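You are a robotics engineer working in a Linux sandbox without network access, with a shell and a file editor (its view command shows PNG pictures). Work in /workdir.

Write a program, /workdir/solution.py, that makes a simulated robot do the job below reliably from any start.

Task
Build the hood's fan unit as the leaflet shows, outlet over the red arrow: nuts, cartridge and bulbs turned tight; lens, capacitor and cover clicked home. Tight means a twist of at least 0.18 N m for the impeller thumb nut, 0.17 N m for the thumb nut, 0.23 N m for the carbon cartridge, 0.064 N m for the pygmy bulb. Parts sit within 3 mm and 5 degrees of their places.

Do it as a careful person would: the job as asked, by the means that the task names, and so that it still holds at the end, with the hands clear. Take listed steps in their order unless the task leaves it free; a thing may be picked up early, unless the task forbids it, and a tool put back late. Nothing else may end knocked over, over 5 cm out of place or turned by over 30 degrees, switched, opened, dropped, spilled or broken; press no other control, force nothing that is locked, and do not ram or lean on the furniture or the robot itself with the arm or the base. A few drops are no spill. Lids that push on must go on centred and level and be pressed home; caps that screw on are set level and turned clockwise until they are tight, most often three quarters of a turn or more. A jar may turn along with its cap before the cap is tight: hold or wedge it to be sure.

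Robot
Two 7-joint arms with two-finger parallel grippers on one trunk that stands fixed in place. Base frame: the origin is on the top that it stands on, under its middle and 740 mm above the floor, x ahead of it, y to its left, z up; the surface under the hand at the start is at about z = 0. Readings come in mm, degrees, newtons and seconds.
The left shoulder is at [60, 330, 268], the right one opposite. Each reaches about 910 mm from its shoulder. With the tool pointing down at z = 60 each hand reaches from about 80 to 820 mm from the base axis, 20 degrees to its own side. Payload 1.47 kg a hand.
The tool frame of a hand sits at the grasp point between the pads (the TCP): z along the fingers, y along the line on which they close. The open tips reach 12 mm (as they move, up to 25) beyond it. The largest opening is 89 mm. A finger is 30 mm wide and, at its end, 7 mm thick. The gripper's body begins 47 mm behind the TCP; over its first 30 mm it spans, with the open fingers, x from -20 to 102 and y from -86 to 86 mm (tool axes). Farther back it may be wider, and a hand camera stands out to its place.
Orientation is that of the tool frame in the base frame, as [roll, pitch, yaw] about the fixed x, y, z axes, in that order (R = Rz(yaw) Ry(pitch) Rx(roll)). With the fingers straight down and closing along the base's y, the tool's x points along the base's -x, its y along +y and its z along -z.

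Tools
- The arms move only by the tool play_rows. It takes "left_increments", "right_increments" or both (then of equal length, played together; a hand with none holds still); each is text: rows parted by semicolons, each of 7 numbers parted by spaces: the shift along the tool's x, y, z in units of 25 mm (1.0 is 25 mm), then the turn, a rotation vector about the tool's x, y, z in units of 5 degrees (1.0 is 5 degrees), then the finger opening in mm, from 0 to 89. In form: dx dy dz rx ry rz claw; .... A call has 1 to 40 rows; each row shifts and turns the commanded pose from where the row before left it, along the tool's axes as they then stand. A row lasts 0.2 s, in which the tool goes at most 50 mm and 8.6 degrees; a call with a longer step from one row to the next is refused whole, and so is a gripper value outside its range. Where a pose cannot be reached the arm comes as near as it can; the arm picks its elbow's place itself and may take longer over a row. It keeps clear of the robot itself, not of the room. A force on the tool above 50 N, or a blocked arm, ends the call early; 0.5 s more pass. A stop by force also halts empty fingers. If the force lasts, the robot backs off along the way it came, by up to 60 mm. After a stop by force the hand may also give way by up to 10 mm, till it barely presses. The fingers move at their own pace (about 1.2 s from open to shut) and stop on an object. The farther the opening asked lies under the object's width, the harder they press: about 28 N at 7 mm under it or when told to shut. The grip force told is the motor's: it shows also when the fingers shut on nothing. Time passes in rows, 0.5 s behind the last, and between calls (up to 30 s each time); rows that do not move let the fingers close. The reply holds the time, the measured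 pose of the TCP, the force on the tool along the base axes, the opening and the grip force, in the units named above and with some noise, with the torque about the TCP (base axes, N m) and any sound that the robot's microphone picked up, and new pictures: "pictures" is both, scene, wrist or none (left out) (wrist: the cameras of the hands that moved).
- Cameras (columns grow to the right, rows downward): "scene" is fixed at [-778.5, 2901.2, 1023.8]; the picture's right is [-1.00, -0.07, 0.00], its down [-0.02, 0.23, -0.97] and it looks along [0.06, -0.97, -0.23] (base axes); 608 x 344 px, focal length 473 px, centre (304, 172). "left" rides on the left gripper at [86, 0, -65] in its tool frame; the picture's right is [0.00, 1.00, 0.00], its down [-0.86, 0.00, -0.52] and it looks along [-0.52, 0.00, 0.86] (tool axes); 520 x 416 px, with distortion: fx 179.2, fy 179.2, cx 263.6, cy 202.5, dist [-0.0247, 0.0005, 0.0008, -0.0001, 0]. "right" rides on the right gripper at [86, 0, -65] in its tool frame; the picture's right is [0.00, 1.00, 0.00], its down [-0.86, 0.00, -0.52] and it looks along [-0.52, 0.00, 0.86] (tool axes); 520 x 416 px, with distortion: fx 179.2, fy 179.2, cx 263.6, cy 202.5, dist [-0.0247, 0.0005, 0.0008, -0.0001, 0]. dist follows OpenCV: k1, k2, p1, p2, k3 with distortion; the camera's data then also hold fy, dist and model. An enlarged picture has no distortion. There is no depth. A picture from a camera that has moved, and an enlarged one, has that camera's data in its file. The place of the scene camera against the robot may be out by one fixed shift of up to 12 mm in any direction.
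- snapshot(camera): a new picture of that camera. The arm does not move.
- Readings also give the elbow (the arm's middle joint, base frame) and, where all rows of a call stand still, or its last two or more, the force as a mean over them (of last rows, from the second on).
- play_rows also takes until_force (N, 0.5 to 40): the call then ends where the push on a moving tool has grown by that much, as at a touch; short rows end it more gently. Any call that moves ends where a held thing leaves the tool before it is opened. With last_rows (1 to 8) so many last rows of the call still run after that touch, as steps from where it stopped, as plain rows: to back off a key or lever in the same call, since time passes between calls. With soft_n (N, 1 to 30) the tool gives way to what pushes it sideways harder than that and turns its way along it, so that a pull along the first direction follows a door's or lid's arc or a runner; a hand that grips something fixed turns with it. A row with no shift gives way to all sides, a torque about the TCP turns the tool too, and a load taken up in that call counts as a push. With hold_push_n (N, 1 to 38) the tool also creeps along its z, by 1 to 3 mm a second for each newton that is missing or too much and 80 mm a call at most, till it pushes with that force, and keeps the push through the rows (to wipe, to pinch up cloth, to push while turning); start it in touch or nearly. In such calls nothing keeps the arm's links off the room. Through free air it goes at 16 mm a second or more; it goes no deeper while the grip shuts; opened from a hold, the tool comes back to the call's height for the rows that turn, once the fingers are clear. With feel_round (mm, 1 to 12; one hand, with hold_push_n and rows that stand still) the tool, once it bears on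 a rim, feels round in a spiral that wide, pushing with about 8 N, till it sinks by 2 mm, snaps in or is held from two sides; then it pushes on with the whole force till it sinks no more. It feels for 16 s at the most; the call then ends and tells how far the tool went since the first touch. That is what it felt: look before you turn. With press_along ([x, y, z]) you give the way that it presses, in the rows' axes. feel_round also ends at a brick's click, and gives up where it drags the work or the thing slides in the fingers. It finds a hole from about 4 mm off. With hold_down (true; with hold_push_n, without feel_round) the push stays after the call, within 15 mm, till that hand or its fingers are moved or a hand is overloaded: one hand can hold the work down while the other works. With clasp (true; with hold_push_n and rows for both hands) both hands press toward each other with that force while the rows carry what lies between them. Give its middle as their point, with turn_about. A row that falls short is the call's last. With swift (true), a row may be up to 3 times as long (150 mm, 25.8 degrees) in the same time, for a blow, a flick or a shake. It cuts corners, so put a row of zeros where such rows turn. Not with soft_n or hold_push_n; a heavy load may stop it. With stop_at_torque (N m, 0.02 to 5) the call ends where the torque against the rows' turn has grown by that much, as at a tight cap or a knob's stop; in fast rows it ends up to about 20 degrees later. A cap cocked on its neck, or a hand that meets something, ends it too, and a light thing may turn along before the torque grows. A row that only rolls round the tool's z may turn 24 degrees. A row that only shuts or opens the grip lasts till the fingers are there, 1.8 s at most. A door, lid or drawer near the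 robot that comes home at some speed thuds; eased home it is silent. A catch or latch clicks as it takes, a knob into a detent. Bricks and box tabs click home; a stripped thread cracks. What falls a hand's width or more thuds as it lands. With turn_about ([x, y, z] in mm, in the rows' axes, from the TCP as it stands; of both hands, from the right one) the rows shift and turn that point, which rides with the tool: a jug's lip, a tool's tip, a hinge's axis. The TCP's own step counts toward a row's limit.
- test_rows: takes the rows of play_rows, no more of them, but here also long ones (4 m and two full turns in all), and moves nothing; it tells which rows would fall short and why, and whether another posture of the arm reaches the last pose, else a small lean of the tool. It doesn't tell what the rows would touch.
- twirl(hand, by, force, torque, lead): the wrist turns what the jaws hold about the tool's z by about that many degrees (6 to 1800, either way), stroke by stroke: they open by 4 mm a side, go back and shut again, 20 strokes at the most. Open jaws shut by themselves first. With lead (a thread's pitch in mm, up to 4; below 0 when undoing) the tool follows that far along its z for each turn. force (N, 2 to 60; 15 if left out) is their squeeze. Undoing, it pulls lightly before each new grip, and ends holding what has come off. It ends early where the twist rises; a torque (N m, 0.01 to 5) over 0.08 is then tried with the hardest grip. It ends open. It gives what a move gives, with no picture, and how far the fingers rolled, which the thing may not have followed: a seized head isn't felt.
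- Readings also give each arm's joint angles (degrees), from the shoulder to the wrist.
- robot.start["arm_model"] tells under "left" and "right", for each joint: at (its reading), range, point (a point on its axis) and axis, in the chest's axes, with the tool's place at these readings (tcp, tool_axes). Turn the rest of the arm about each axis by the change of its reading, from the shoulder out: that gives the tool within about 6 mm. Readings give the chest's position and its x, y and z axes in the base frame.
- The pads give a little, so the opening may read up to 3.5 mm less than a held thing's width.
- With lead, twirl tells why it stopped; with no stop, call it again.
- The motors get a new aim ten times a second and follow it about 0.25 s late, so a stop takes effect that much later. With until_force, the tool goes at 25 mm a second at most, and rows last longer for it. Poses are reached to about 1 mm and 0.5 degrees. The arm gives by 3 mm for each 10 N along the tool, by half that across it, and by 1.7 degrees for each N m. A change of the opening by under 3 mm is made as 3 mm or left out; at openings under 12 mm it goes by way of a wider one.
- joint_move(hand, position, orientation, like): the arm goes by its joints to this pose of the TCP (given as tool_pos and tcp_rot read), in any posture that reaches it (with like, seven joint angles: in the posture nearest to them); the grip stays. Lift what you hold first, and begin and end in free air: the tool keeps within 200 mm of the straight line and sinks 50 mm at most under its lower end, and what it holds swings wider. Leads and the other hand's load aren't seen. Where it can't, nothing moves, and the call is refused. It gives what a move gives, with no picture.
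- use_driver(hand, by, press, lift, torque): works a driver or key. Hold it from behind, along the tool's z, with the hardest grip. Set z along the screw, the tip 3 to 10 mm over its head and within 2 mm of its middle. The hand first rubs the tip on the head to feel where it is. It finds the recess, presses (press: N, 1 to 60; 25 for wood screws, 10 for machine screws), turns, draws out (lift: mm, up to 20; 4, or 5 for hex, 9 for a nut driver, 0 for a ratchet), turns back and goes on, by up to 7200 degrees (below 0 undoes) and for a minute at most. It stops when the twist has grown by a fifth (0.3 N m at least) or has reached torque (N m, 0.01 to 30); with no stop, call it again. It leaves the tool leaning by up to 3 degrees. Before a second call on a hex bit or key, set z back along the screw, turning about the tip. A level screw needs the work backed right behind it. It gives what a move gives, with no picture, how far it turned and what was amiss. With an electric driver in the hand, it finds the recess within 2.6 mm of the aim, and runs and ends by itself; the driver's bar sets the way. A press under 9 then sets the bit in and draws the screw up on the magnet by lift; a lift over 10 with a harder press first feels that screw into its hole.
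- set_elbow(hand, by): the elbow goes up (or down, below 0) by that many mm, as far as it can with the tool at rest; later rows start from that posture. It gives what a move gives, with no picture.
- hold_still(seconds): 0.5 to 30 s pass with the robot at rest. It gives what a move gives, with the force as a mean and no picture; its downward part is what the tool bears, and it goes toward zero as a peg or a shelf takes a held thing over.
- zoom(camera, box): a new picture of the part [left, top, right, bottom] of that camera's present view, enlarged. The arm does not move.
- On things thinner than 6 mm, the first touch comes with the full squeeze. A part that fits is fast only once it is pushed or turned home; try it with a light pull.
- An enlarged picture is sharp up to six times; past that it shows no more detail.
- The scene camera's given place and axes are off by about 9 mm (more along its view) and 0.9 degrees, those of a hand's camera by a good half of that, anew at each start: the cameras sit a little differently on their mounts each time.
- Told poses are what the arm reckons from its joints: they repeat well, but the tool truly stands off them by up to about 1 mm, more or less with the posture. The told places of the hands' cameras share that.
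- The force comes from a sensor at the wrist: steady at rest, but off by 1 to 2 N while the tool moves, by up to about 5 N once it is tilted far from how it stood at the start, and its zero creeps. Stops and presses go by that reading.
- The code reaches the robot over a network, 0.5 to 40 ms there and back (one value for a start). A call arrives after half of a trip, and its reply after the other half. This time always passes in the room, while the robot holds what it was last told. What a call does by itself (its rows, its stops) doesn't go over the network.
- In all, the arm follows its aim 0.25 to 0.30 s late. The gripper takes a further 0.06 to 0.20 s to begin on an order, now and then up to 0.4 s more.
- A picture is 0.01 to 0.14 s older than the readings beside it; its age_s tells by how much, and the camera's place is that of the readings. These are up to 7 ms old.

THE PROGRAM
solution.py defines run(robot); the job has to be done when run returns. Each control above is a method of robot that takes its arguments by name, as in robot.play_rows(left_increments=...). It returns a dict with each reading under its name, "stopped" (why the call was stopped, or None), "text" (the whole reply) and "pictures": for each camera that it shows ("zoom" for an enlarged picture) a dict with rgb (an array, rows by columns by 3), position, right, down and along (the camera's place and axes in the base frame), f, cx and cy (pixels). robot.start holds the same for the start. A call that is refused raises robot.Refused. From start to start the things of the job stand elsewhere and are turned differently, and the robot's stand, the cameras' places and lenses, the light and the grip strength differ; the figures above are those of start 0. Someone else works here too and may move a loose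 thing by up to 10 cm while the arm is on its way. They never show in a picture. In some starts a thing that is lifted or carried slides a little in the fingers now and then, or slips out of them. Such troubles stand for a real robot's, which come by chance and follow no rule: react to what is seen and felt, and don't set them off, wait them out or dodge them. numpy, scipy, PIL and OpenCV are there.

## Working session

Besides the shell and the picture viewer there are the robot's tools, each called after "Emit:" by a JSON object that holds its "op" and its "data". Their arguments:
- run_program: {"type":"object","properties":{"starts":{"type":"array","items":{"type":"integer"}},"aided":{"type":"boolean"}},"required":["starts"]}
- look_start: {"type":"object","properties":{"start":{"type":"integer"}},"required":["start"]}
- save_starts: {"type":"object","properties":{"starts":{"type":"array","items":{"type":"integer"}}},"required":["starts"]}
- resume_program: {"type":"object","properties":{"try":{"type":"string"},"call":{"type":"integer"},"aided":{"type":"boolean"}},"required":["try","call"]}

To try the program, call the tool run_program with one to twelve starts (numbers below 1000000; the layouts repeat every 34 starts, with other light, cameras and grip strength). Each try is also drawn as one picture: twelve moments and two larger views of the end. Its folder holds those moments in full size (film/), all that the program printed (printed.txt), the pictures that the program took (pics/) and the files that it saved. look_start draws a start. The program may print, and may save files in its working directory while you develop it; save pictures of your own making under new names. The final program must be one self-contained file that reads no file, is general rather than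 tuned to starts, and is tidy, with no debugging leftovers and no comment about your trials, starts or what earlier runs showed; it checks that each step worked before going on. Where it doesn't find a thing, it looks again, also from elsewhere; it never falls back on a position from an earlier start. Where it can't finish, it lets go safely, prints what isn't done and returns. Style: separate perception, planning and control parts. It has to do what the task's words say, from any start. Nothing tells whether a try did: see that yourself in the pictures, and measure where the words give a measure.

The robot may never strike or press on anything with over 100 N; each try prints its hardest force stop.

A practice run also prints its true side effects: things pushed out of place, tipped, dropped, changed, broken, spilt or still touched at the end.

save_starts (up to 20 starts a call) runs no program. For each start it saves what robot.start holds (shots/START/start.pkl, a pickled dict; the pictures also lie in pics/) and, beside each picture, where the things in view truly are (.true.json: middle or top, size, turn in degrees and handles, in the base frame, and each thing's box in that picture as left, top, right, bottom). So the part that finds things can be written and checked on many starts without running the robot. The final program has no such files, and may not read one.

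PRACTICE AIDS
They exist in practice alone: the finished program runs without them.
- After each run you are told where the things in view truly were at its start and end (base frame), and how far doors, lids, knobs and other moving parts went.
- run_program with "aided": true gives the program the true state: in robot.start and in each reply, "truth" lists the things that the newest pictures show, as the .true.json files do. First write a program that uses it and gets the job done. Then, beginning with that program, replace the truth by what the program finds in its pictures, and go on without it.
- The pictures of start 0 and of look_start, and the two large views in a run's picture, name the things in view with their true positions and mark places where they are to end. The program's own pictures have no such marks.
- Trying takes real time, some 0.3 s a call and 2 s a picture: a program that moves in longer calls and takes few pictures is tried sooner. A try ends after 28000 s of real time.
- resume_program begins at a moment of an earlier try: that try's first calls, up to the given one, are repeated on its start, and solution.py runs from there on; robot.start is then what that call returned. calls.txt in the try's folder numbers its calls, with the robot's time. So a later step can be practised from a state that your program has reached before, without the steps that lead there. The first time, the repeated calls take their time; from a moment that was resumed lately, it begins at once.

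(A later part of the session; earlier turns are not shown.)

Emit:
{"op": "run_program", "data": {"starts": [46,47,48,49,50,51,52,53,54,55,56], "aided": true}}

```text
start 46: the program ran to its end; ended at 73 s after 100 calls; force stops 0; side effects: none; picture: runs/026_start46/film.png
truly, at the start (base frame, mm): fan plate middle [252.0, -198.0, 60.0], turned -91.0 degrees; rubber grommet middle [88.0, -211.0, 5.0], turned -46.0 degrees; rubber grommet middle [28.0, -188.0, 5.0], turned 170.0 degrees; rubber grommet middle [243.0, 38.0, 5.0], turned -95.0 degrees; fan motor middle [160.0, 33.0, 30.0], turned -69.0 degrees; impeller middle [4.0, 176.0, 18.0], turned 134.0 degrees; fan housing middle [379.0, 238.0, 45.0], turned 173.0 degrees; fan guard middle [109.0, -528.0, 11.0], turned 22.0 degrees; impeller thumb nut middle [164.0, 270.0, 14.0], turned 149.0 degrees; thumb nut middle [540.0, -639.0, 9.0], turned -33.0 degrees; thumb nut middle [304.0, -481.0, 9.0], turned -79.0 degrees; carbon cartridge middle [493.0, -526.0, 20.0], turned 80.0 degrees; pygmy bulb middle [423.0, 73.0, 13.0], turned 80.0 degrees; pygmy bulb middle [437.0, -136.0, 33.0], turned -86.0 degrees; lamp lens middle [325.0, -645.0, 25.0], turned 157.0 degrees; capacitor middle [439.0, -231.0, 12.0], turned -75.0 degrees
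truly, at the end (base frame, mm): fan plate middle [252.0, -198.0, 60.0], turned -91.0 degrees; rubber grommet middle [88.0, -211.0, 5.0], turned -46.0 degrees; rubber grommet middle [28.0, -188.0, 5.0], turned 170.0 degrees; rubber grommet middle [243.0, 38.0, 5.0], turned -95.0 degrees; fan motor middle [160.0, 33.0, 30.0], turned -69.0 degrees; impeller middle [4.0, 176.0, 18.0], turned 134.0 degrees; fan housing middle [379.0, 238.0, 45.0], turned 173.0 degrees; impeller thumb nut middle [164.0, 270.0, 14.0], turned 149.0 degrees; thumb nut middle [540.0, -639.0, 9.0], turned -33.0 degrees; thumb nut middle [304.0, -481.0, 9.0], turned -79.0 degrees; carbon cartridge middle [493.0, -526.0, 20.0], turned 80.0 degrees; pygmy bulb middle [423.0, 73.0, 13.0], turned 80.0 degrees; pygmy bulb middle [437.0, -136.0, 33.0], turned -86.0 degrees; lamp lens middle [325.0, -645.0, 25.0], turned 157.0 degrees; capacitor middle [439.0, -231.0, 12.0], turned -75.0 degrees; terminal cover middle [362.0, 82.0, 11.0], turned -175.0 degrees
[39] surveyed 30.4
[39] views left 4 [ 256. -202.  155.]
[67] mount left [ 1.85  0.05 10.55] [ 0.22 -0.02  0.1 ] plate [ 251.88 -198.73    0.15] -91.43 0.89
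[67] t 46.8
[72] views right 4 [ 251.93 -198.43  155.15]
[100] mount right [ 3.56 -4.24 -4.01] [-0.15  0.   -0.1 ] plate [ 253.18 -198.24    0.23] -91.07 0.92
[100] t 73.0

start 47: the program ran to its end; ended at 70 s after 98 calls; force stops 0; side effects: none; picture: runs/026_start47/film.png
truly, at the start (base frame, mm): fan plate middle [350.0, -15.0, 60.0], turned -86.0 degrees; rubber grommet middle [156.0, 223.0, 5.0], turned 106.0 degrees; fan motor middle [286.0, 230.0, 30.0], turned -73.0 degrees; impeller middle [308.0, 430.0, 18.0], turned -3.0 degrees; fan housing middle [472.0, 269.0, 45.0], turned -91.0 degrees; fan guard middle [304.0, -290.0, 11.0], turned -90.0 degrees; impeller thumb nut middle [29.0, 103.0, 14.0], turned 90.0 degrees; thumb nut middle [162.0, -198.0, 9.0], turned 139.0 degrees; thumb nut middle [82.0, -175.0, 9.0], turned 88.0 degrees; carbon cartridge middle [471.0, -259.0, 20.0], turned -90.0 degrees; pygmy bulb middle [538.0, 94.0, 33.0], turned -95.0 degrees; pygmy bulb middle [533.0, 38.0, 33.0], turned -95.0 degrees; lamp lens middle [382.0, -458.0, 25.0], turned 68.0 degrees; capacitor middle [512.0, -447.0, 12.0], turned 97.0 degrees; terminal cover middle [536.0, -106.0, 11.0], turned -87.0 degrees; bulb holder middle [535.0, 66.0, 10.0], turned -95.0 degrees
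truly, at the end (base frame, mm): fan plate middle [350.0, -15.0, 60.0], turned -86.0 degrees; rubber grommet middle [156.0, 223.0, 5.0], turned 106.0 degrees; fan motor middle [286.0, 230.0, 30.0], turned -73.0 degrees; impeller middle [308.0, 430.0, 18.0], turned -3.0 degrees; fan housing middle [472.0, 269.0, 45.0], turned -91.0 degrees; fan guard middle [304.0, -290.0, 11.0], turned -90.0 degrees; impeller thumb nut middle [29.0, 103.0, 14.0], turned 90.0 degrees; thumb nut middle [162.0, -198.0, 9.0], turned 139.0 degrees; thumb nut middle [82.0, -175.0, 9.0], turned 88.0 degrees; carbon cartridge middle [471.0, -259.0, 20.0], turned -90.0 degrees; pygmy bulb middle [538.0, 94.0, 33.0], turned -95.0 degrees; pygmy bulb middle [533.0, 38.0, 33.0], turned -95.0 degrees; lamp lens middle [382.0, -458.0, 25.0], turned 68.0 degrees; capacitor middle [512.0, -447.0, 12.0], turned 97.0 degrees; terminal cover middle [536.0, -106.0, 11.0], turned -87.0 degrees; bulb holder middle [535.0, 66.0, 10.0], turned -95.0 degrees
[39] surveyed 28.0
[39] views left 4 [354. -19. 155.]
[67] mount left [-2.29  1.26 -6.28] [ 0.37 -0.12  0.31] plate [350.28 -14.28   0.06] -85.89 0.91
[67] t 42.8
[70] views right 4 [350.03 -14.36 155.06]
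[98] mount right [-0.4   2.95  4.94] [ 0.08  0.45 -0.  ] plate [350.31 -15.15   0.1 ] -85.57 0.89
[98] t 69.9

start 48: the program ran to its end; ended at 65 s after 98 calls; force stops 0; side effects: none; picture: runs/026_start48/film.png
truly, at the start (base frame, mm): fan plate middle [300.0, 329.0, 60.0], turned -91.0 degrees; rubber grommet middle [255.0, 561.0, 5.0], turned -77.0 degrees; rubber grommet middle [271.0, 647.0, 5.0], turned 93.0 degrees; rubber grommet middle [320.0, 555.0, 5.0], turned -34.0 degrees; fan motor middle [171.0, 826.0, 30.0], turned 63.0 degrees; impeller middle [19.0, 480.0, 18.0], turned 21.0 degrees; fan housing middle [541.0, 721.0, 45.0], turned 48.0 degrees; fan guard middle [176.0, 34.0, 11.0], turned 166.0 degrees; impeller thumb nut middle [70.0, 698.0, 14.0], turned -110.0 degrees; thumb nut middle [131.0, -135.0, 9.0], turned 171.0 degrees; thumb nut middle [367.0, -16.0, 9.0], turned -4.0 degrees; carbon cartridge middle [422.0, 96.0, 20.0], turned -87.0 degrees; pygmy bulb middle [478.0, 429.0, 33.0], turned -91.0 degrees; pygmy bulb middle [476.0, 373.0, 33.0], turned -91.0 degrees; lamp lens middle [525.0, -49.0, 25.0], turned -89.0 degrees; capacitor middle [486.0, 218.0, 12.0], turned 115.0 degrees
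truly, at the end (base frame, mm): fan plate middle [300.0, 329.0, 60.0], turned -91.0 degrees; rubber grommet middle [255.0, 561.0, 5.0], turned -77.0 degrees; rubber grommet middle [271.0, 647.0, 5.0], turned 93.0 degrees; rubber grommet middle [320.0, 555.0, 5.0], turned -34.0 degrees; fan motor middle [171.0, 826.0, 30.0], turned 63.0 degrees; impeller middle [19.0, 480.0, 18.0], turned 21.0 degrees; fan housing middle [541.0, 721.0, 45.0], turned 48.0 degrees; fan guard middle [176.0, 34.0, 11.0], turned 166.0 degrees; impeller thumb nut middle [70.0, 698.0, 14.0], turned -110.0 degrees; thumb nut middle [367.0, -16.0, 9.0], turned -4.0 degrees; carbon cartridge middle [422.0, 96.0, 20.0], turned -87.0 degrees; pygmy bulb middle [478.0, 429.0, 33.0], turned -91.0 degrees; pygmy bulb middle [476.0, 373.0, 33.0], turned -91.0 degrees; lamp lens middle [525.0, -49.0, 25.0], turned -89.0 degrees; capacitor middle [486.0, 218.0, 12.0], turned 115.0 degrees; terminal cover middle [584.0, 54.0, 11.0], turned -85.0 degrees
[39] surveyed 26.4
[39] views left 4 [304. 325. 155.]
[67] mount left [ 3.46  1.14 -3.54] [ 0.41  0.22 -0.14] plate [299.11 329.68  -0.08] -90.42 0.94
[67] t 40.4
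[70] views right 4 [298.58 219.65 154.9 ]
[98] mount right [0.57 4.64 1.  ] [ 0.1   0.1  -0.33] plate [297.75 328.68  -0.08] -89.87 0.91
[98] t 65.3

start 49: the program ran to its end; ended at 68 s after 98 calls; force stops 0; side effects: none; picture: runs/026_start49/film.png
truly, at the start (base frame, mm): fan plate middle [344.0, -210.0, 60.0], turned -90.0 degrees; rubber grommet middle [219.0, -12.0, 5.0], turned -144.0 degrees; rubber grommet middle [210.0, 294.0, 5.0], turned 177.0 degrees; fan motor middle [326.0, 19.0, 30.0], turned -94.0 degrees; impeller middle [296.0, 158.0, 18.0], turned -88.0 degrees; fan housing middle [487.0, 177.0, 45.0], turned 11.0 degrees; fan guard middle [202.0, -510.0, 11.0], turned -17.0 degrees; impeller thumb nut middle [135.0, -60.0, 14.0], turned 101.0 degrees; thumb nut middle [240.0, -669.0, 9.0], turned 128.0 degrees; thumb nut middle [595.0, -527.0, 9.0], turned 176.0 degrees; carbon cartridge middle [440.0, -472.0, 20.0], turned 51.0 degrees; pygmy bulb middle [509.0, 8.0, 13.0], turned 166.0 degrees; pygmy bulb middle [515.0, -128.0, 33.0], turned -88.0 degrees; lamp lens middle [469.0, -595.0, 38.0], turned -90.0 degrees; capacitor middle [518.0, -349.0, 12.0], turned 52.0 degrees; terminal cover middle [512.0, -241.0, 11.0], turned 89.0 degrees
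truly, at the end (base frame, mm): fan plate middle [344.0, -210.0, 60.0], turned -90.0 degrees; rubber grommet middle [219.0, -12.0, 5.0], turned -144.0 degrees; rubber grommet middle [43.0, 89.0, 5.0], turned -97.0 degrees; rubber grommet middle [210.0, 294.0, 5.0], turned 177.0 degrees; fan motor middle [326.0, 19.0, 30.0], turned -94.0 degrees; impeller middle [296.0, 158.0, 18.0], turned -88.0 degrees; fan housing middle [487.0, 177.0, 45.0], turned 11.0 degrees; fan guard middle [202.0, -510.0, 11.0], turned -17.0 degrees; impeller thumb nut middle [135.0, -60.0, 14.0], turned 101.0 degrees; thumb nut middle [595.0, -527.0, 9.0], turned 176.0 degrees; carbon cartridge middle [440.0, -472.0, 20.0], turned 51.0 degrees; pygmy bulb middle [509.0, 8.0, 13.0], turned 166.0 degrees; pygmy bulb middle [515.0, -128.0, 33.0], turned -88.0 degrees; lamp lens middle [469.0, -595.0, 38.0], turned -90.0 degrees; capacitor middle [518.0, -349.0, 12.0], turned 52.0 degrees; terminal cover middle [512.0, -241.0, 11.0], turned 89.0 degrees
[39] surveyed 28.5
[39] views left 4 [ 348. -214.  155.]
[67] mount left [-5.36 -1.73  2.88] [-0.16  0.23 -0.33] plate [ 344.66 -209.45   -0.02] -89.73 0.91
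[67] t 43.0
[70] views right 4 [ 344.47 -209.18  154.98]
[98] mount right [-1.3  -3.57  3.25] [-0.02  0.53 -1.11] plate [ 344.46 -210.93    0.1 ] -89.65 0.85
[98] t 67.5

start 50: the program ran to its end; ended at 67 s after 98 calls; force stops 0; side effects: none; picture: runs/026_start50/film.png
truly, at the start (base frame, mm): fan plate middle [344.0, -10.0, 60.0], turned -90.0 degrees; rubber grommet middle [336.0, 261.0, 5.0], turned -156.0 degrees; rubber grommet middle [274.0, 234.0, 5.0], turned -170.0 degrees; impeller middle [235.0, 472.0, 18.0], turned -174.0 degrees; fan housing middle [484.0, 450.0, 45.0], turned 74.0 degrees; fan guard middle [249.0, -288.0, 11.0], turned -20.0 degrees; thumb nut middle [309.0, -429.0, 9.0], turned -105.0 degrees; thumb nut middle [181.0, -14.0, 9.0], turned 68.0 degrees; carbon cartridge middle [484.0, -255.0, 20.0], turned -90.0 degrees; pygmy bulb middle [453.0, 209.0, 13.0], turned -164.0 degrees; pygmy bulb middle [645.0, 225.0, 13.0], turned -135.0 degrees; lamp lens middle [488.0, -450.0, 25.0], turned -149.0 degrees; capacitor middle [503.0, -153.0, 12.0], turned 151.0 degrees; terminal cover middle [511.0, -17.0, 11.0], turned -81.0 degrees; bulb holder middle [521.0, 80.0, 10.0], turned -90.0 degrees; leaflet middle [662.0, -50.0, 133.0], turned -92.0 degrees
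truly, at the end (base frame, mm): fan plate middle [344.0, -10.0, 60.0], turned -90.0 degrees; rubber grommet middle [336.0, 261.0, 5.0], turned -156.0 degrees; rubber grommet middle [274.0, 234.0, 5.0], turned -170.0 degrees; rubber grommet middle [83.0, -83.0, 5.0], turned 152.0 degrees; fan motor middle [119.0, 104.0, 30.0], turned 158.0 degrees; impeller middle [235.0, 472.0, 18.0], turned -174.0 degrees; fan housing middle [484.0, 450.0, 45.0], turned 74.0 degrees; fan guard middle [249.0, -288.0, 11.0], turned -20.0 degrees; impeller thumb nut middle [172.0, 217.0, 14.0], turned 71.0 degrees; thumb nut middle [181.0, -14.0, 9.0], turned 68.0 degrees; carbon cartridge middle [484.0, -255.0, 20.0], turned -90.0 degrees; pygmy bulb middle [453.0, 209.0, 13.0], turned -164.0 degrees; pygmy bulb middle [645.0, 225.0, 13.0], turned -135.0 degrees; lamp lens middle [488.0, -450.0, 25.0], turned -149.0 degrees; capacitor middle [503.0, -153.0, 12.0], turned 151.0 degrees; terminal cover middle [511.0, -17.0, 11.0], turned -81.0 degrees
[39] surveyed 29.1
[39] views left 4 [348. -14. 155.]
[67] mount left [-0.98 -4.78  7.49] [ 0.44 -0.06  0.16] plate [343.18  -8.91   0.13] -90.07 0.92
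[67] t 43.2
[70] views right 4 [343.39  -8.9  155.13]
[98] mount right [-7.31 -2.78 -2.96] [ 0.24 -0.   -0.24] plate [343.7  -10.35   0.14] -89.46 0.89
[98] t 67.4

start 51: the program ran to its end; ended at 67 s after 100 calls; force stops 0; side effects: none; picture: runs/026_start51/film.png
truly, at the start (base frame, mm): fan plate middle [316.0, 191.0, 60.0], turned -93.0 degrees; rubber grommet middle [220.0, 408.0, 5.0], turned -82.0 degrees; rubber grommet middle [108.0, 209.0, 5.0], turned -81.0 degrees; rubber grommet middle [245.0, 513.0, 5.0], turned -16.0 degrees; fan motor middle [135.0, 447.0, 30.0], turned 81.0 degrees; impeller middle [237.0, 669.0, 18.0], turned 120.0 degrees; fan housing middle [499.0, 498.0, 45.0], turned -88.0 degrees; fan guard middle [185.0, -72.0, 11.0], turned -175.0 degrees; impeller thumb nut middle [460.0, 635.0, 14.0], turned 175.0 degrees; thumb nut middle [181.0, -220.0, 9.0], turned -166.0 degrees; thumb nut middle [413.0, -160.0, 9.0], turned -27.0 degrees; carbon cartridge middle [387.0, -55.0, 20.0], turned -87.0 degrees; pygmy bulb middle [524.0, 357.0, 13.0], turned -25.0 degrees; pygmy bulb middle [357.0, 399.0, 13.0], turned -4.0 degrees; lamp lens middle [624.0, -231.0, 25.0], turned -57.0 degrees; capacitor middle [520.0, 24.0, 12.0], turned -42.0 degrees
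truly, at the end (base frame, mm): fan plate middle [316.0, 191.0, 60.0], turned -93.0 degrees; rubber grommet middle [220.0, 408.0, 5.0], turned -82.0 degrees; rubber grommet middle [108.0, 209.0, 5.0], turned -81.0 degrees; rubber grommet middle [245.0, 513.0, 5.0], turned -16.0 degrees; fan motor middle [135.0, 447.0, 30.0], turned 81.0 degrees; impeller middle [237.0, 669.0, 18.0], turned 120.0 degrees; fan housing middle [499.0, 498.0, 45.0], turned -88.0 degrees; fan guard middle [185.0, -72.0, 11.0], turned -175.0 degrees; impeller thumb nut middle [460.0, 635.0, 14.0], turned 175.0 degrees; thumb nut middle [413.0, -160.0, 9.0], turned -27.0 degrees; carbon cartridge middle [387.0, -55.0, 20.0], turned -87.0 degrees; pygmy bulb middle [524.0, 357.0, 13.0], turned -25.0 degrees; pygmy bulb middle [357.0, 399.0, 13.0], turned -4.0 degrees; lamp lens middle [624.0, -231.0, 25.0], turned -57.0 degrees; capacitor middle [520.0, 24.0, 12.0], turned -42.0 degrees; terminal cover middle [492.0, 180.0, 11.0], turned 108.0 degrees
[39] surveyed 27.5
[39] views left 4 [320. 187. 155.]
[67] mount left [-8.15 -1.84  4.88] [-0.25 -0.26 -0.17] plate [317.34 191.62   0.03] -92.14 0.92
[67] t 41.5
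[70] views right 4 [317.41 191.61 155.03]
[100] mount right [-5.06  2.76  3.22] [0.43 0.12 0.02] plate [315.86 190.85   0.01] -92.38 0.89
[100] t 66.8

start 52: the program ran to its end; ended at 71 s after 98 calls; force stops 0; side effects: none; picture: runs/026_start52/film.png
truly, at the start (base frame, mm): fan plate middle [236.0, 31.0, 60.0], turned 179.0 degrees; rubber grommet middle [183.0, 247.0, 5.0], turned 120.0 degrees; rubber grommet middle [404.0, 465.0, 5.0], turned 0.0 degrees; rubber grommet middle [299.0, -134.0, 5.0], turned -47.0 degrees; fan motor middle [323.0, 215.0, 30.0], turned -90.0 degrees; impeller middle [295.0, 396.0, 18.0], turned -157.0 degrees; fan housing middle [474.0, 275.0, 45.0], turned -90.0 degrees; fan guard middle [288.0, -282.0, 11.0], turned -92.0 degrees; impeller thumb nut middle [491.0, 410.0, 14.0], turned 117.0 degrees; thumb nut middle [445.0, -364.0, 9.0], turned -102.0 degrees; thumb nut middle [68.0, -203.0, 9.0], turned 41.0 degrees; carbon cartridge middle [559.0, -345.0, 20.0], turned -35.0 degrees; pygmy bulb middle [508.0, -105.0, 13.0], turned -80.0 degrees; pygmy bulb middle [427.0, -253.0, 13.0], turned -152.0 degrees; lamp lens middle [109.0, -495.0, 25.0], turned -52.0 degrees; capacitor middle [537.0, -466.0, 12.0], turned 167.0 degrees
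truly, at the end (base frame, mm): fan plate middle [236.0, 31.0, 60.0], turned 179.0 degrees; rubber grommet middle [183.0, 247.0, 5.0], turned 120.0 degrees; rubber grommet middle [404.0, 465.0, 5.0], turned 0.0 degrees; rubber grommet middle [299.0, -134.0, 5.0], turned -47.0 degrees; fan motor middle [323.0, 215.0, 30.0], turned -90.0 degrees; impeller middle [295.0, 396.0, 18.0], turned -157.0 degrees; fan housing middle [474.0, 275.0, 45.0], turned -90.0 degrees; fan guard middle [288.0, -282.0, 11.0], turned -92.0 degrees; impeller thumb nut middle [491.0, 410.0, 14.0], turned 117.0 degrees; thumb nut middle [445.0, -364.0, 9.0], turned -102.0 degrees; thumb nut middle [68.0, -203.0, 9.0], turned 41.0 degrees; carbon cartridge middle [559.0, -345.0, 20.0], turned -35.0 degrees; pygmy bulb middle [508.0, -105.0, 13.0], turned -80.0 degrees; pygmy bulb middle [427.0, -253.0, 13.0], turned -152.0 degrees; capacitor middle [537.0, -466.0, 12.0], turned 167.0 degrees; terminal cover middle [454.0, -21.0, 11.0], turned -37.0 degrees
[39] surveyed 30.0
[39] views left 4 [240.  27. 155.]
[67] mount left [ 4.02  3.86 -2.44] [ 0.02  0.27 -0.11] plate [236.    31.81  -0.03] 178.56 0.89
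[67] t 45.1
[70] views right 4 [235.93  31.61 154.97]
[98] mount right [ 0.8  -2.45  0.93] [ 0.17 -0.16  0.25] plate [235.25  31.7   -0.04] 178.22 0.91
[98] t 70.8

start 53: the program ran to its end; ended at 68 s after 98 calls; force stops 0; side effects: none; picture: runs/026_start53/film.png
truly, at the start (base frame, mm): fan plate middle [328.0, 115.0, 60.0], turned -88.0 degrees; rubber grommet middle [95.0, 178.0, 5.0], turned 99.0 degrees; rubber grommet middle [164.0, 155.0, 5.0], turned -27.0 degrees; rubber grommet middle [92.0, 245.0, 5.0], turned -78.0 degrees; fan motor middle [255.0, 333.0, 30.0], turned -167.0 degrees; impeller middle [167.0, 493.0, 18.0], turned -104.0 degrees; fan housing middle [540.0, 421.0, 45.0], turned 26.0 degrees; fan guard middle [270.0, -176.0, 11.0], turned -90.0 degrees; impeller thumb nut middle [425.0, 633.0, 14.0], turned -104.0 degrees; thumb nut middle [191.0, -403.0, 9.0], turned 50.0 degrees; thumb nut middle [242.0, -349.0, 9.0], turned -115.0 degrees; carbon cartridge middle [484.0, -155.0, 20.0], turned -90.0 degrees; pygmy bulb middle [311.0, 447.0, 13.0], turned 150.0 degrees; pygmy bulb middle [524.0, 86.0, 13.0], turned -179.0 degrees; lamp lens middle [520.0, -291.0, 25.0], turned -113.0 degrees; capacitor middle [505.0, -48.0, 12.0], turned 111.0 degrees
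truly, at the end (base frame, mm): fan plate middle [328.0, 115.0, 60.0], turned -88.0 degrees; rubber grommet middle [95.0, 178.0, 5.0], turned 99.0 degrees; rubber grommet middle [164.0, 155.0, 5.0], turned -27.0 degrees; rubber grommet middle [92.0, 245.0, 5.0], turned -78.0 degrees; fan motor middle [255.0, 333.0, 30.0], turned -167.0 degrees; impeller middle [167.0, 493.0, 18.0], turned -104.0 degrees; fan housing middle [540.0, 421.0, 45.0], turned 26.0 degrees; fan guard middle [270.0, -176.0, 11.0], turned -90.0 degrees; impeller thumb nut middle [425.0, 633.0, 14.0], turned -104.0 degrees; thumb nut middle [191.0, -403.0, 9.0], turned 50.0 degrees; thumb nut middle [242.0, -349.0, 9.0], turned -115.0 degrees; carbon cartridge middle [484.0, -155.0, 20.0], turned -90.0 degrees; pygmy bulb middle [311.0, 447.0, 13.0], turned 150.0 degrees; pygmy bulb middle [524.0, 86.0, 13.0], turned -179.0 degrees; lamp lens middle [520.0, -291.0, 25.0], turned -113.0 degrees; capacitor middle [505.0, -48.0, 12.0], turned 111.0 degrees
[39] surveyed 27.2
[39] views left 4 [332. 111. 155.]
[67] mount left [ 5.86  5.87 10.32] [ 0.28 -0.31 -0.32] plate [329.   113.81   0.1 ] -87.78 0.87
[67] t 41.6
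[70] views right 4 [328.85 113.78 155.1 ]
[98] mount right [-2.48  5.83 -3.47] [-0.27 -0.12  0.04] plate [328.62 115.27   0.15] -87.59 0.89
[98] t 67.4

start 54: the program ran to its end; ended at 65 s after 98 calls; force stops 0; side effects: none; picture: runs/026_start54/film.png
truly, at the start (base frame, mm): fan plate middle [337.0, 192.0, 60.0], turned -89.0 degrees; rubber grommet middle [221.0, 380.0, 5.0], turned -1.0 degrees; rubber grommet middle [141.0, 246.0, 5.0], turned -18.0 degrees; fan motor middle [134.0, 481.0, 30.0], turned 82.0 degrees; impeller middle [238.0, 641.0, 18.0], turned -130.0 degrees; fan housing middle [560.0, 540.0, 45.0], turned -23.0 degrees; fan guard middle [273.0, -85.0, 11.0], turned -87.0 degrees; impeller thumb nut middle [386.0, 639.0, 14.0], turned 48.0 degrees; thumb nut middle [213.0, -218.0, 9.0], turned -176.0 degrees; carbon cartridge middle [478.0, -49.0, 20.0], turned -98.0 degrees; pygmy bulb middle [509.0, 350.0, 33.0], turned -72.0 degrees; pygmy bulb middle [509.0, 186.0, 13.0], turned 118.0 degrees; lamp lens middle [405.0, -264.0, 25.0], turned -122.0 degrees; capacitor middle [615.0, -106.0, 12.0], turned 89.0 degrees; terminal cover middle [370.0, 438.0, 11.0], turned -7.0 degrees; leaflet middle [673.0, 170.0, 133.0], turned -90.0 degrees
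truly, at the end (base frame, mm): fan plate middle [337.0, 192.0, 60.0], turned -89.0 degrees; rubber grommet middle [221.0, 380.0, 5.0], turned -1.0 degrees; rubber grommet middle [150.0, 112.0, 5.0], turned -71.0 degrees; rubber grommet middle [141.0, 246.0, 5.0], turned -18.0 degrees; fan motor middle [134.0, 481.0, 30.0], turned 82.0 degrees; impeller middle [238.0, 641.0, 18.0], turned -130.0 degrees; fan housing middle [560.0, 540.0, 45.0], turned -23.0 degrees; fan guard middle [273.0, -85.0, 11.0], turned -87.0 degrees; impeller thumb nut middle [386.0, 639.0, 14.0], turned 48.0 degrees; carbon cartridge middle [478.0, -49.0, 20.0], turned -98.0 degrees; pygmy bulb middle [509.0, 350.0, 33.0], turned -72.0 degrees; pygmy bulb middle [509.0, 186.0, 13.0], turned 118.0 degrees; lamp lens middle [405.0, -264.0, 25.0], turned -122.0 degrees; capacitor middle [615.0, -106.0, 12.0], turned 89.0 degrees; terminal cover middle [370.0, 438.0, 11.0], turned -7.0 degrees; bulb holder middle [518.0, 323.0, 10.0], turned -72.0 degrees
[39] surveyed 26.1
[39] views left 4 [341. 188. 155.]
[67] mount left [-4.96 -5.82  4.2 ] [ 0.04  0.47 -0.26] plate [337.67 190.69   0.15] -88.61 0.93
[67] t 40.1
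[70] views right 4 [337.92 190.71 155.15]
[98] mount right [-0.29  3.1  -4.58] [-0.33 -0.94  0.3 ] plate [336.92 191.17  -0.01] -89.41 0.86
[98] t 64.8

start 55: the program ran to its end; ended at 66 s after 98 calls; force stops 0; side effects: none; picture: runs/026_start55/film.png
truly, at the start (base frame, mm): fan plate middle [294.0, 340.0, 60.0], turned -90.0 degrees; rubber grommet middle [84.0, 634.0, 5.0], turned -169.0 degrees; rubber grommet middle [115.0, 208.0, 5.0], turned 89.0 degrees; rubber grommet middle [168.0, 563.0, 5.0], turned -115.0 degrees; fan motor middle [268.0, 585.0, 30.0], turned 10.0 degrees; impeller middle [284.0, 710.0, 18.0], turned 77.0 degrees; fan housing middle [496.0, 706.0, 45.0], turned 154.0 degrees; fan guard middle [242.0, 64.0, 11.0], turned -91.0 degrees; impeller thumb nut middle [18.0, 636.0, 14.0], turned 72.0 degrees; carbon cartridge middle [416.0, 77.0, 20.0], turned -88.0 degrees; pygmy bulb middle [463.0, 543.0, 33.0], turned -88.0 degrees; pygmy bulb middle [476.0, 210.0, 13.0], turned 24.0 degrees; lamp lens middle [503.0, -94.0, 25.0], turned 9.0 degrees; capacitor middle [388.0, 529.0, 12.0], turned -114.0 degrees; terminal cover middle [483.0, 314.0, 11.0], turned -82.0 degrees; stove knob middle [454.0, -225.0, 14.0], turned -90.0 degrees
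truly, at the end (base frame, mm): fan plate middle [294.0, 340.0, 60.0], turned -90.0 degrees; rubber grommet middle [84.0, 634.0, 5.0], turned -169.0 degrees; rubber grommet middle [115.0, 208.0, 5.0], turned 89.0 degrees; rubber grommet middle [168.0, 563.0, 5.0], turned -115.0 degrees; fan motor middle [268.0, 585.0, 30.0], turned 10.0 degrees; impeller middle [284.0, 710.0, 18.0], turned 77.0 degrees; fan housing middle [496.0, 706.0, 45.0], turned 154.0 degrees; fan guard middle [242.0, 64.0, 11.0], turned -91.0 degrees; impeller thumb nut middle [18.0, 636.0, 14.0], turned 72.0 degrees; thumb nut middle [99.0, 140.0, 9.0], turned -113.0 degrees; thumb nut middle [25.0, 152.0, 9.0], turned 46.0 degrees; carbon cartridge middle [416.0, 77.0, 20.0], turned -88.0 degrees; pygmy bulb middle [463.0, 543.0, 33.0], turned -88.0 degrees; pygmy bulb middle [476.0, 210.0, 13.0], turned 24.0 degrees; lamp lens middle [503.0, -94.0, 25.0], turned 9.0 degrees; capacitor middle [388.0, 529.0, 12.0], turned -114.0 degrees
[39] surveyed 27.1
[39] views left 4 [298. 336. 155.]
[67] mount left [ 0.08  3.37 -4.46] [0.62 0.27 0.4 ] plate [292.96 340.97  -0.02] -90.21 0.9
[67] t 40.8
[70] views right 4 [292.62 231.19 155.14]
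[98] mount right [5.32 0.11 6.81] [-0.51 -0.65 -0.44] plate [293.37 339.64  -0.03] -89.83 0.91
[98] t 65.7

start 56: the program ran to its end; ended at 65 s after 98 calls; force stops 0; side effects: none; picture: runs/026_start56/film.png
truly, at the start (base frame, mm): fan plate middle [344.0, 90.0, 60.0], turned -90.0 degrees; rubber grommet middle [309.0, 425.0, 5.0], turned 78.0 degrees; fan motor middle [323.0, 329.0, 30.0], turned -6.0 degrees; impeller middle [147.0, 517.0, 18.0], turned 129.0 degrees; fan housing middle [519.0, 469.0, 45.0], turned 72.0 degrees; fan guard middle [231.0, -261.0, 11.0], turned -173.0 degrees; impeller thumb nut middle [234.0, 330.0, 14.0], turned -10.0 degrees; thumb nut middle [571.0, -177.0, 9.0], turned -97.0 degrees; carbon cartridge middle [472.0, -171.0, 20.0], turned -81.0 degrees; pygmy bulb middle [417.0, 314.0, 13.0], turned -177.0 degrees; pygmy bulb middle [527.0, 138.0, 33.0], turned -93.0 degrees; lamp lens middle [607.0, -317.0, 25.0], turned 90.0 degrees; capacitor middle [485.0, -304.0, 12.0], turned 6.0 degrees; terminal cover middle [532.0, 65.0, 11.0], turned -85.0 degrees; leaflet middle [673.0, 70.0, 133.0], turned -90.0 degrees; bulb holder middle [528.0, 166.0, 10.0], turned -93.0 degrees
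truly, at the end (base frame, mm): fan plate middle [344.0, 90.0, 60.0], turned -90.0 degrees; rubber grommet middle [102.0, 71.0, 5.0], turned 76.0 degrees; rubber grommet middle [94.0, 172.0, 5.0], turned 115.0 degrees; rubber grommet middle [309.0, 425.0, 5.0], turned 78.0 degrees; fan motor middle [323.0, 329.0, 30.0], turned -6.0 degrees; impeller middle [147.0, 517.0, 18.0], turned 129.0 degrees; fan housing middle [519.0, 469.0, 45.0], turned 72.0 degrees; impeller thumb nut middle [234.0, 330.0, 14.0], turned -10.0 degrees; thumb nut middle [155.0, -87.0, 9.0], turned 164.0 degrees; thumb nut middle [571.0, -177.0, 9.0], turned -97.0 degrees; carbon cartridge middle [472.0, -171.0, 20.0], turned -81.0 degrees; pygmy bulb middle [417.0, 314.0, 13.0], turned -177.0 degrees; pygmy bulb middle [527.0, 138.0, 33.0], turned -93.0 degrees; lamp lens middle [607.0, -317.0, 25.0], turned 90.0 degrees; terminal cover middle [532.0, 65.0, 11.0], turned -85.0 degrees; bulb holder middle [528.0, 166.0, 10.0], turned -93.0 degrees
[39] surveyed 26.7
[39] views left 4 [348.  86. 155.]
[67] mount left [1.35 4.53 5.97] [ 0.28  0.06 -0.06] plate [344.57  88.9    0.1 ] -90.29 0.91
[67] t 41.2
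[70] views right 4 [344.66  88.96 155.1 ]
[98] mount right [ 0.39 -6.3  -5.96] [ 0.07 -0.11 -0.03] plate [343.4   90.49  -0.02] -89.82 0.89
[98] t 64.9
```

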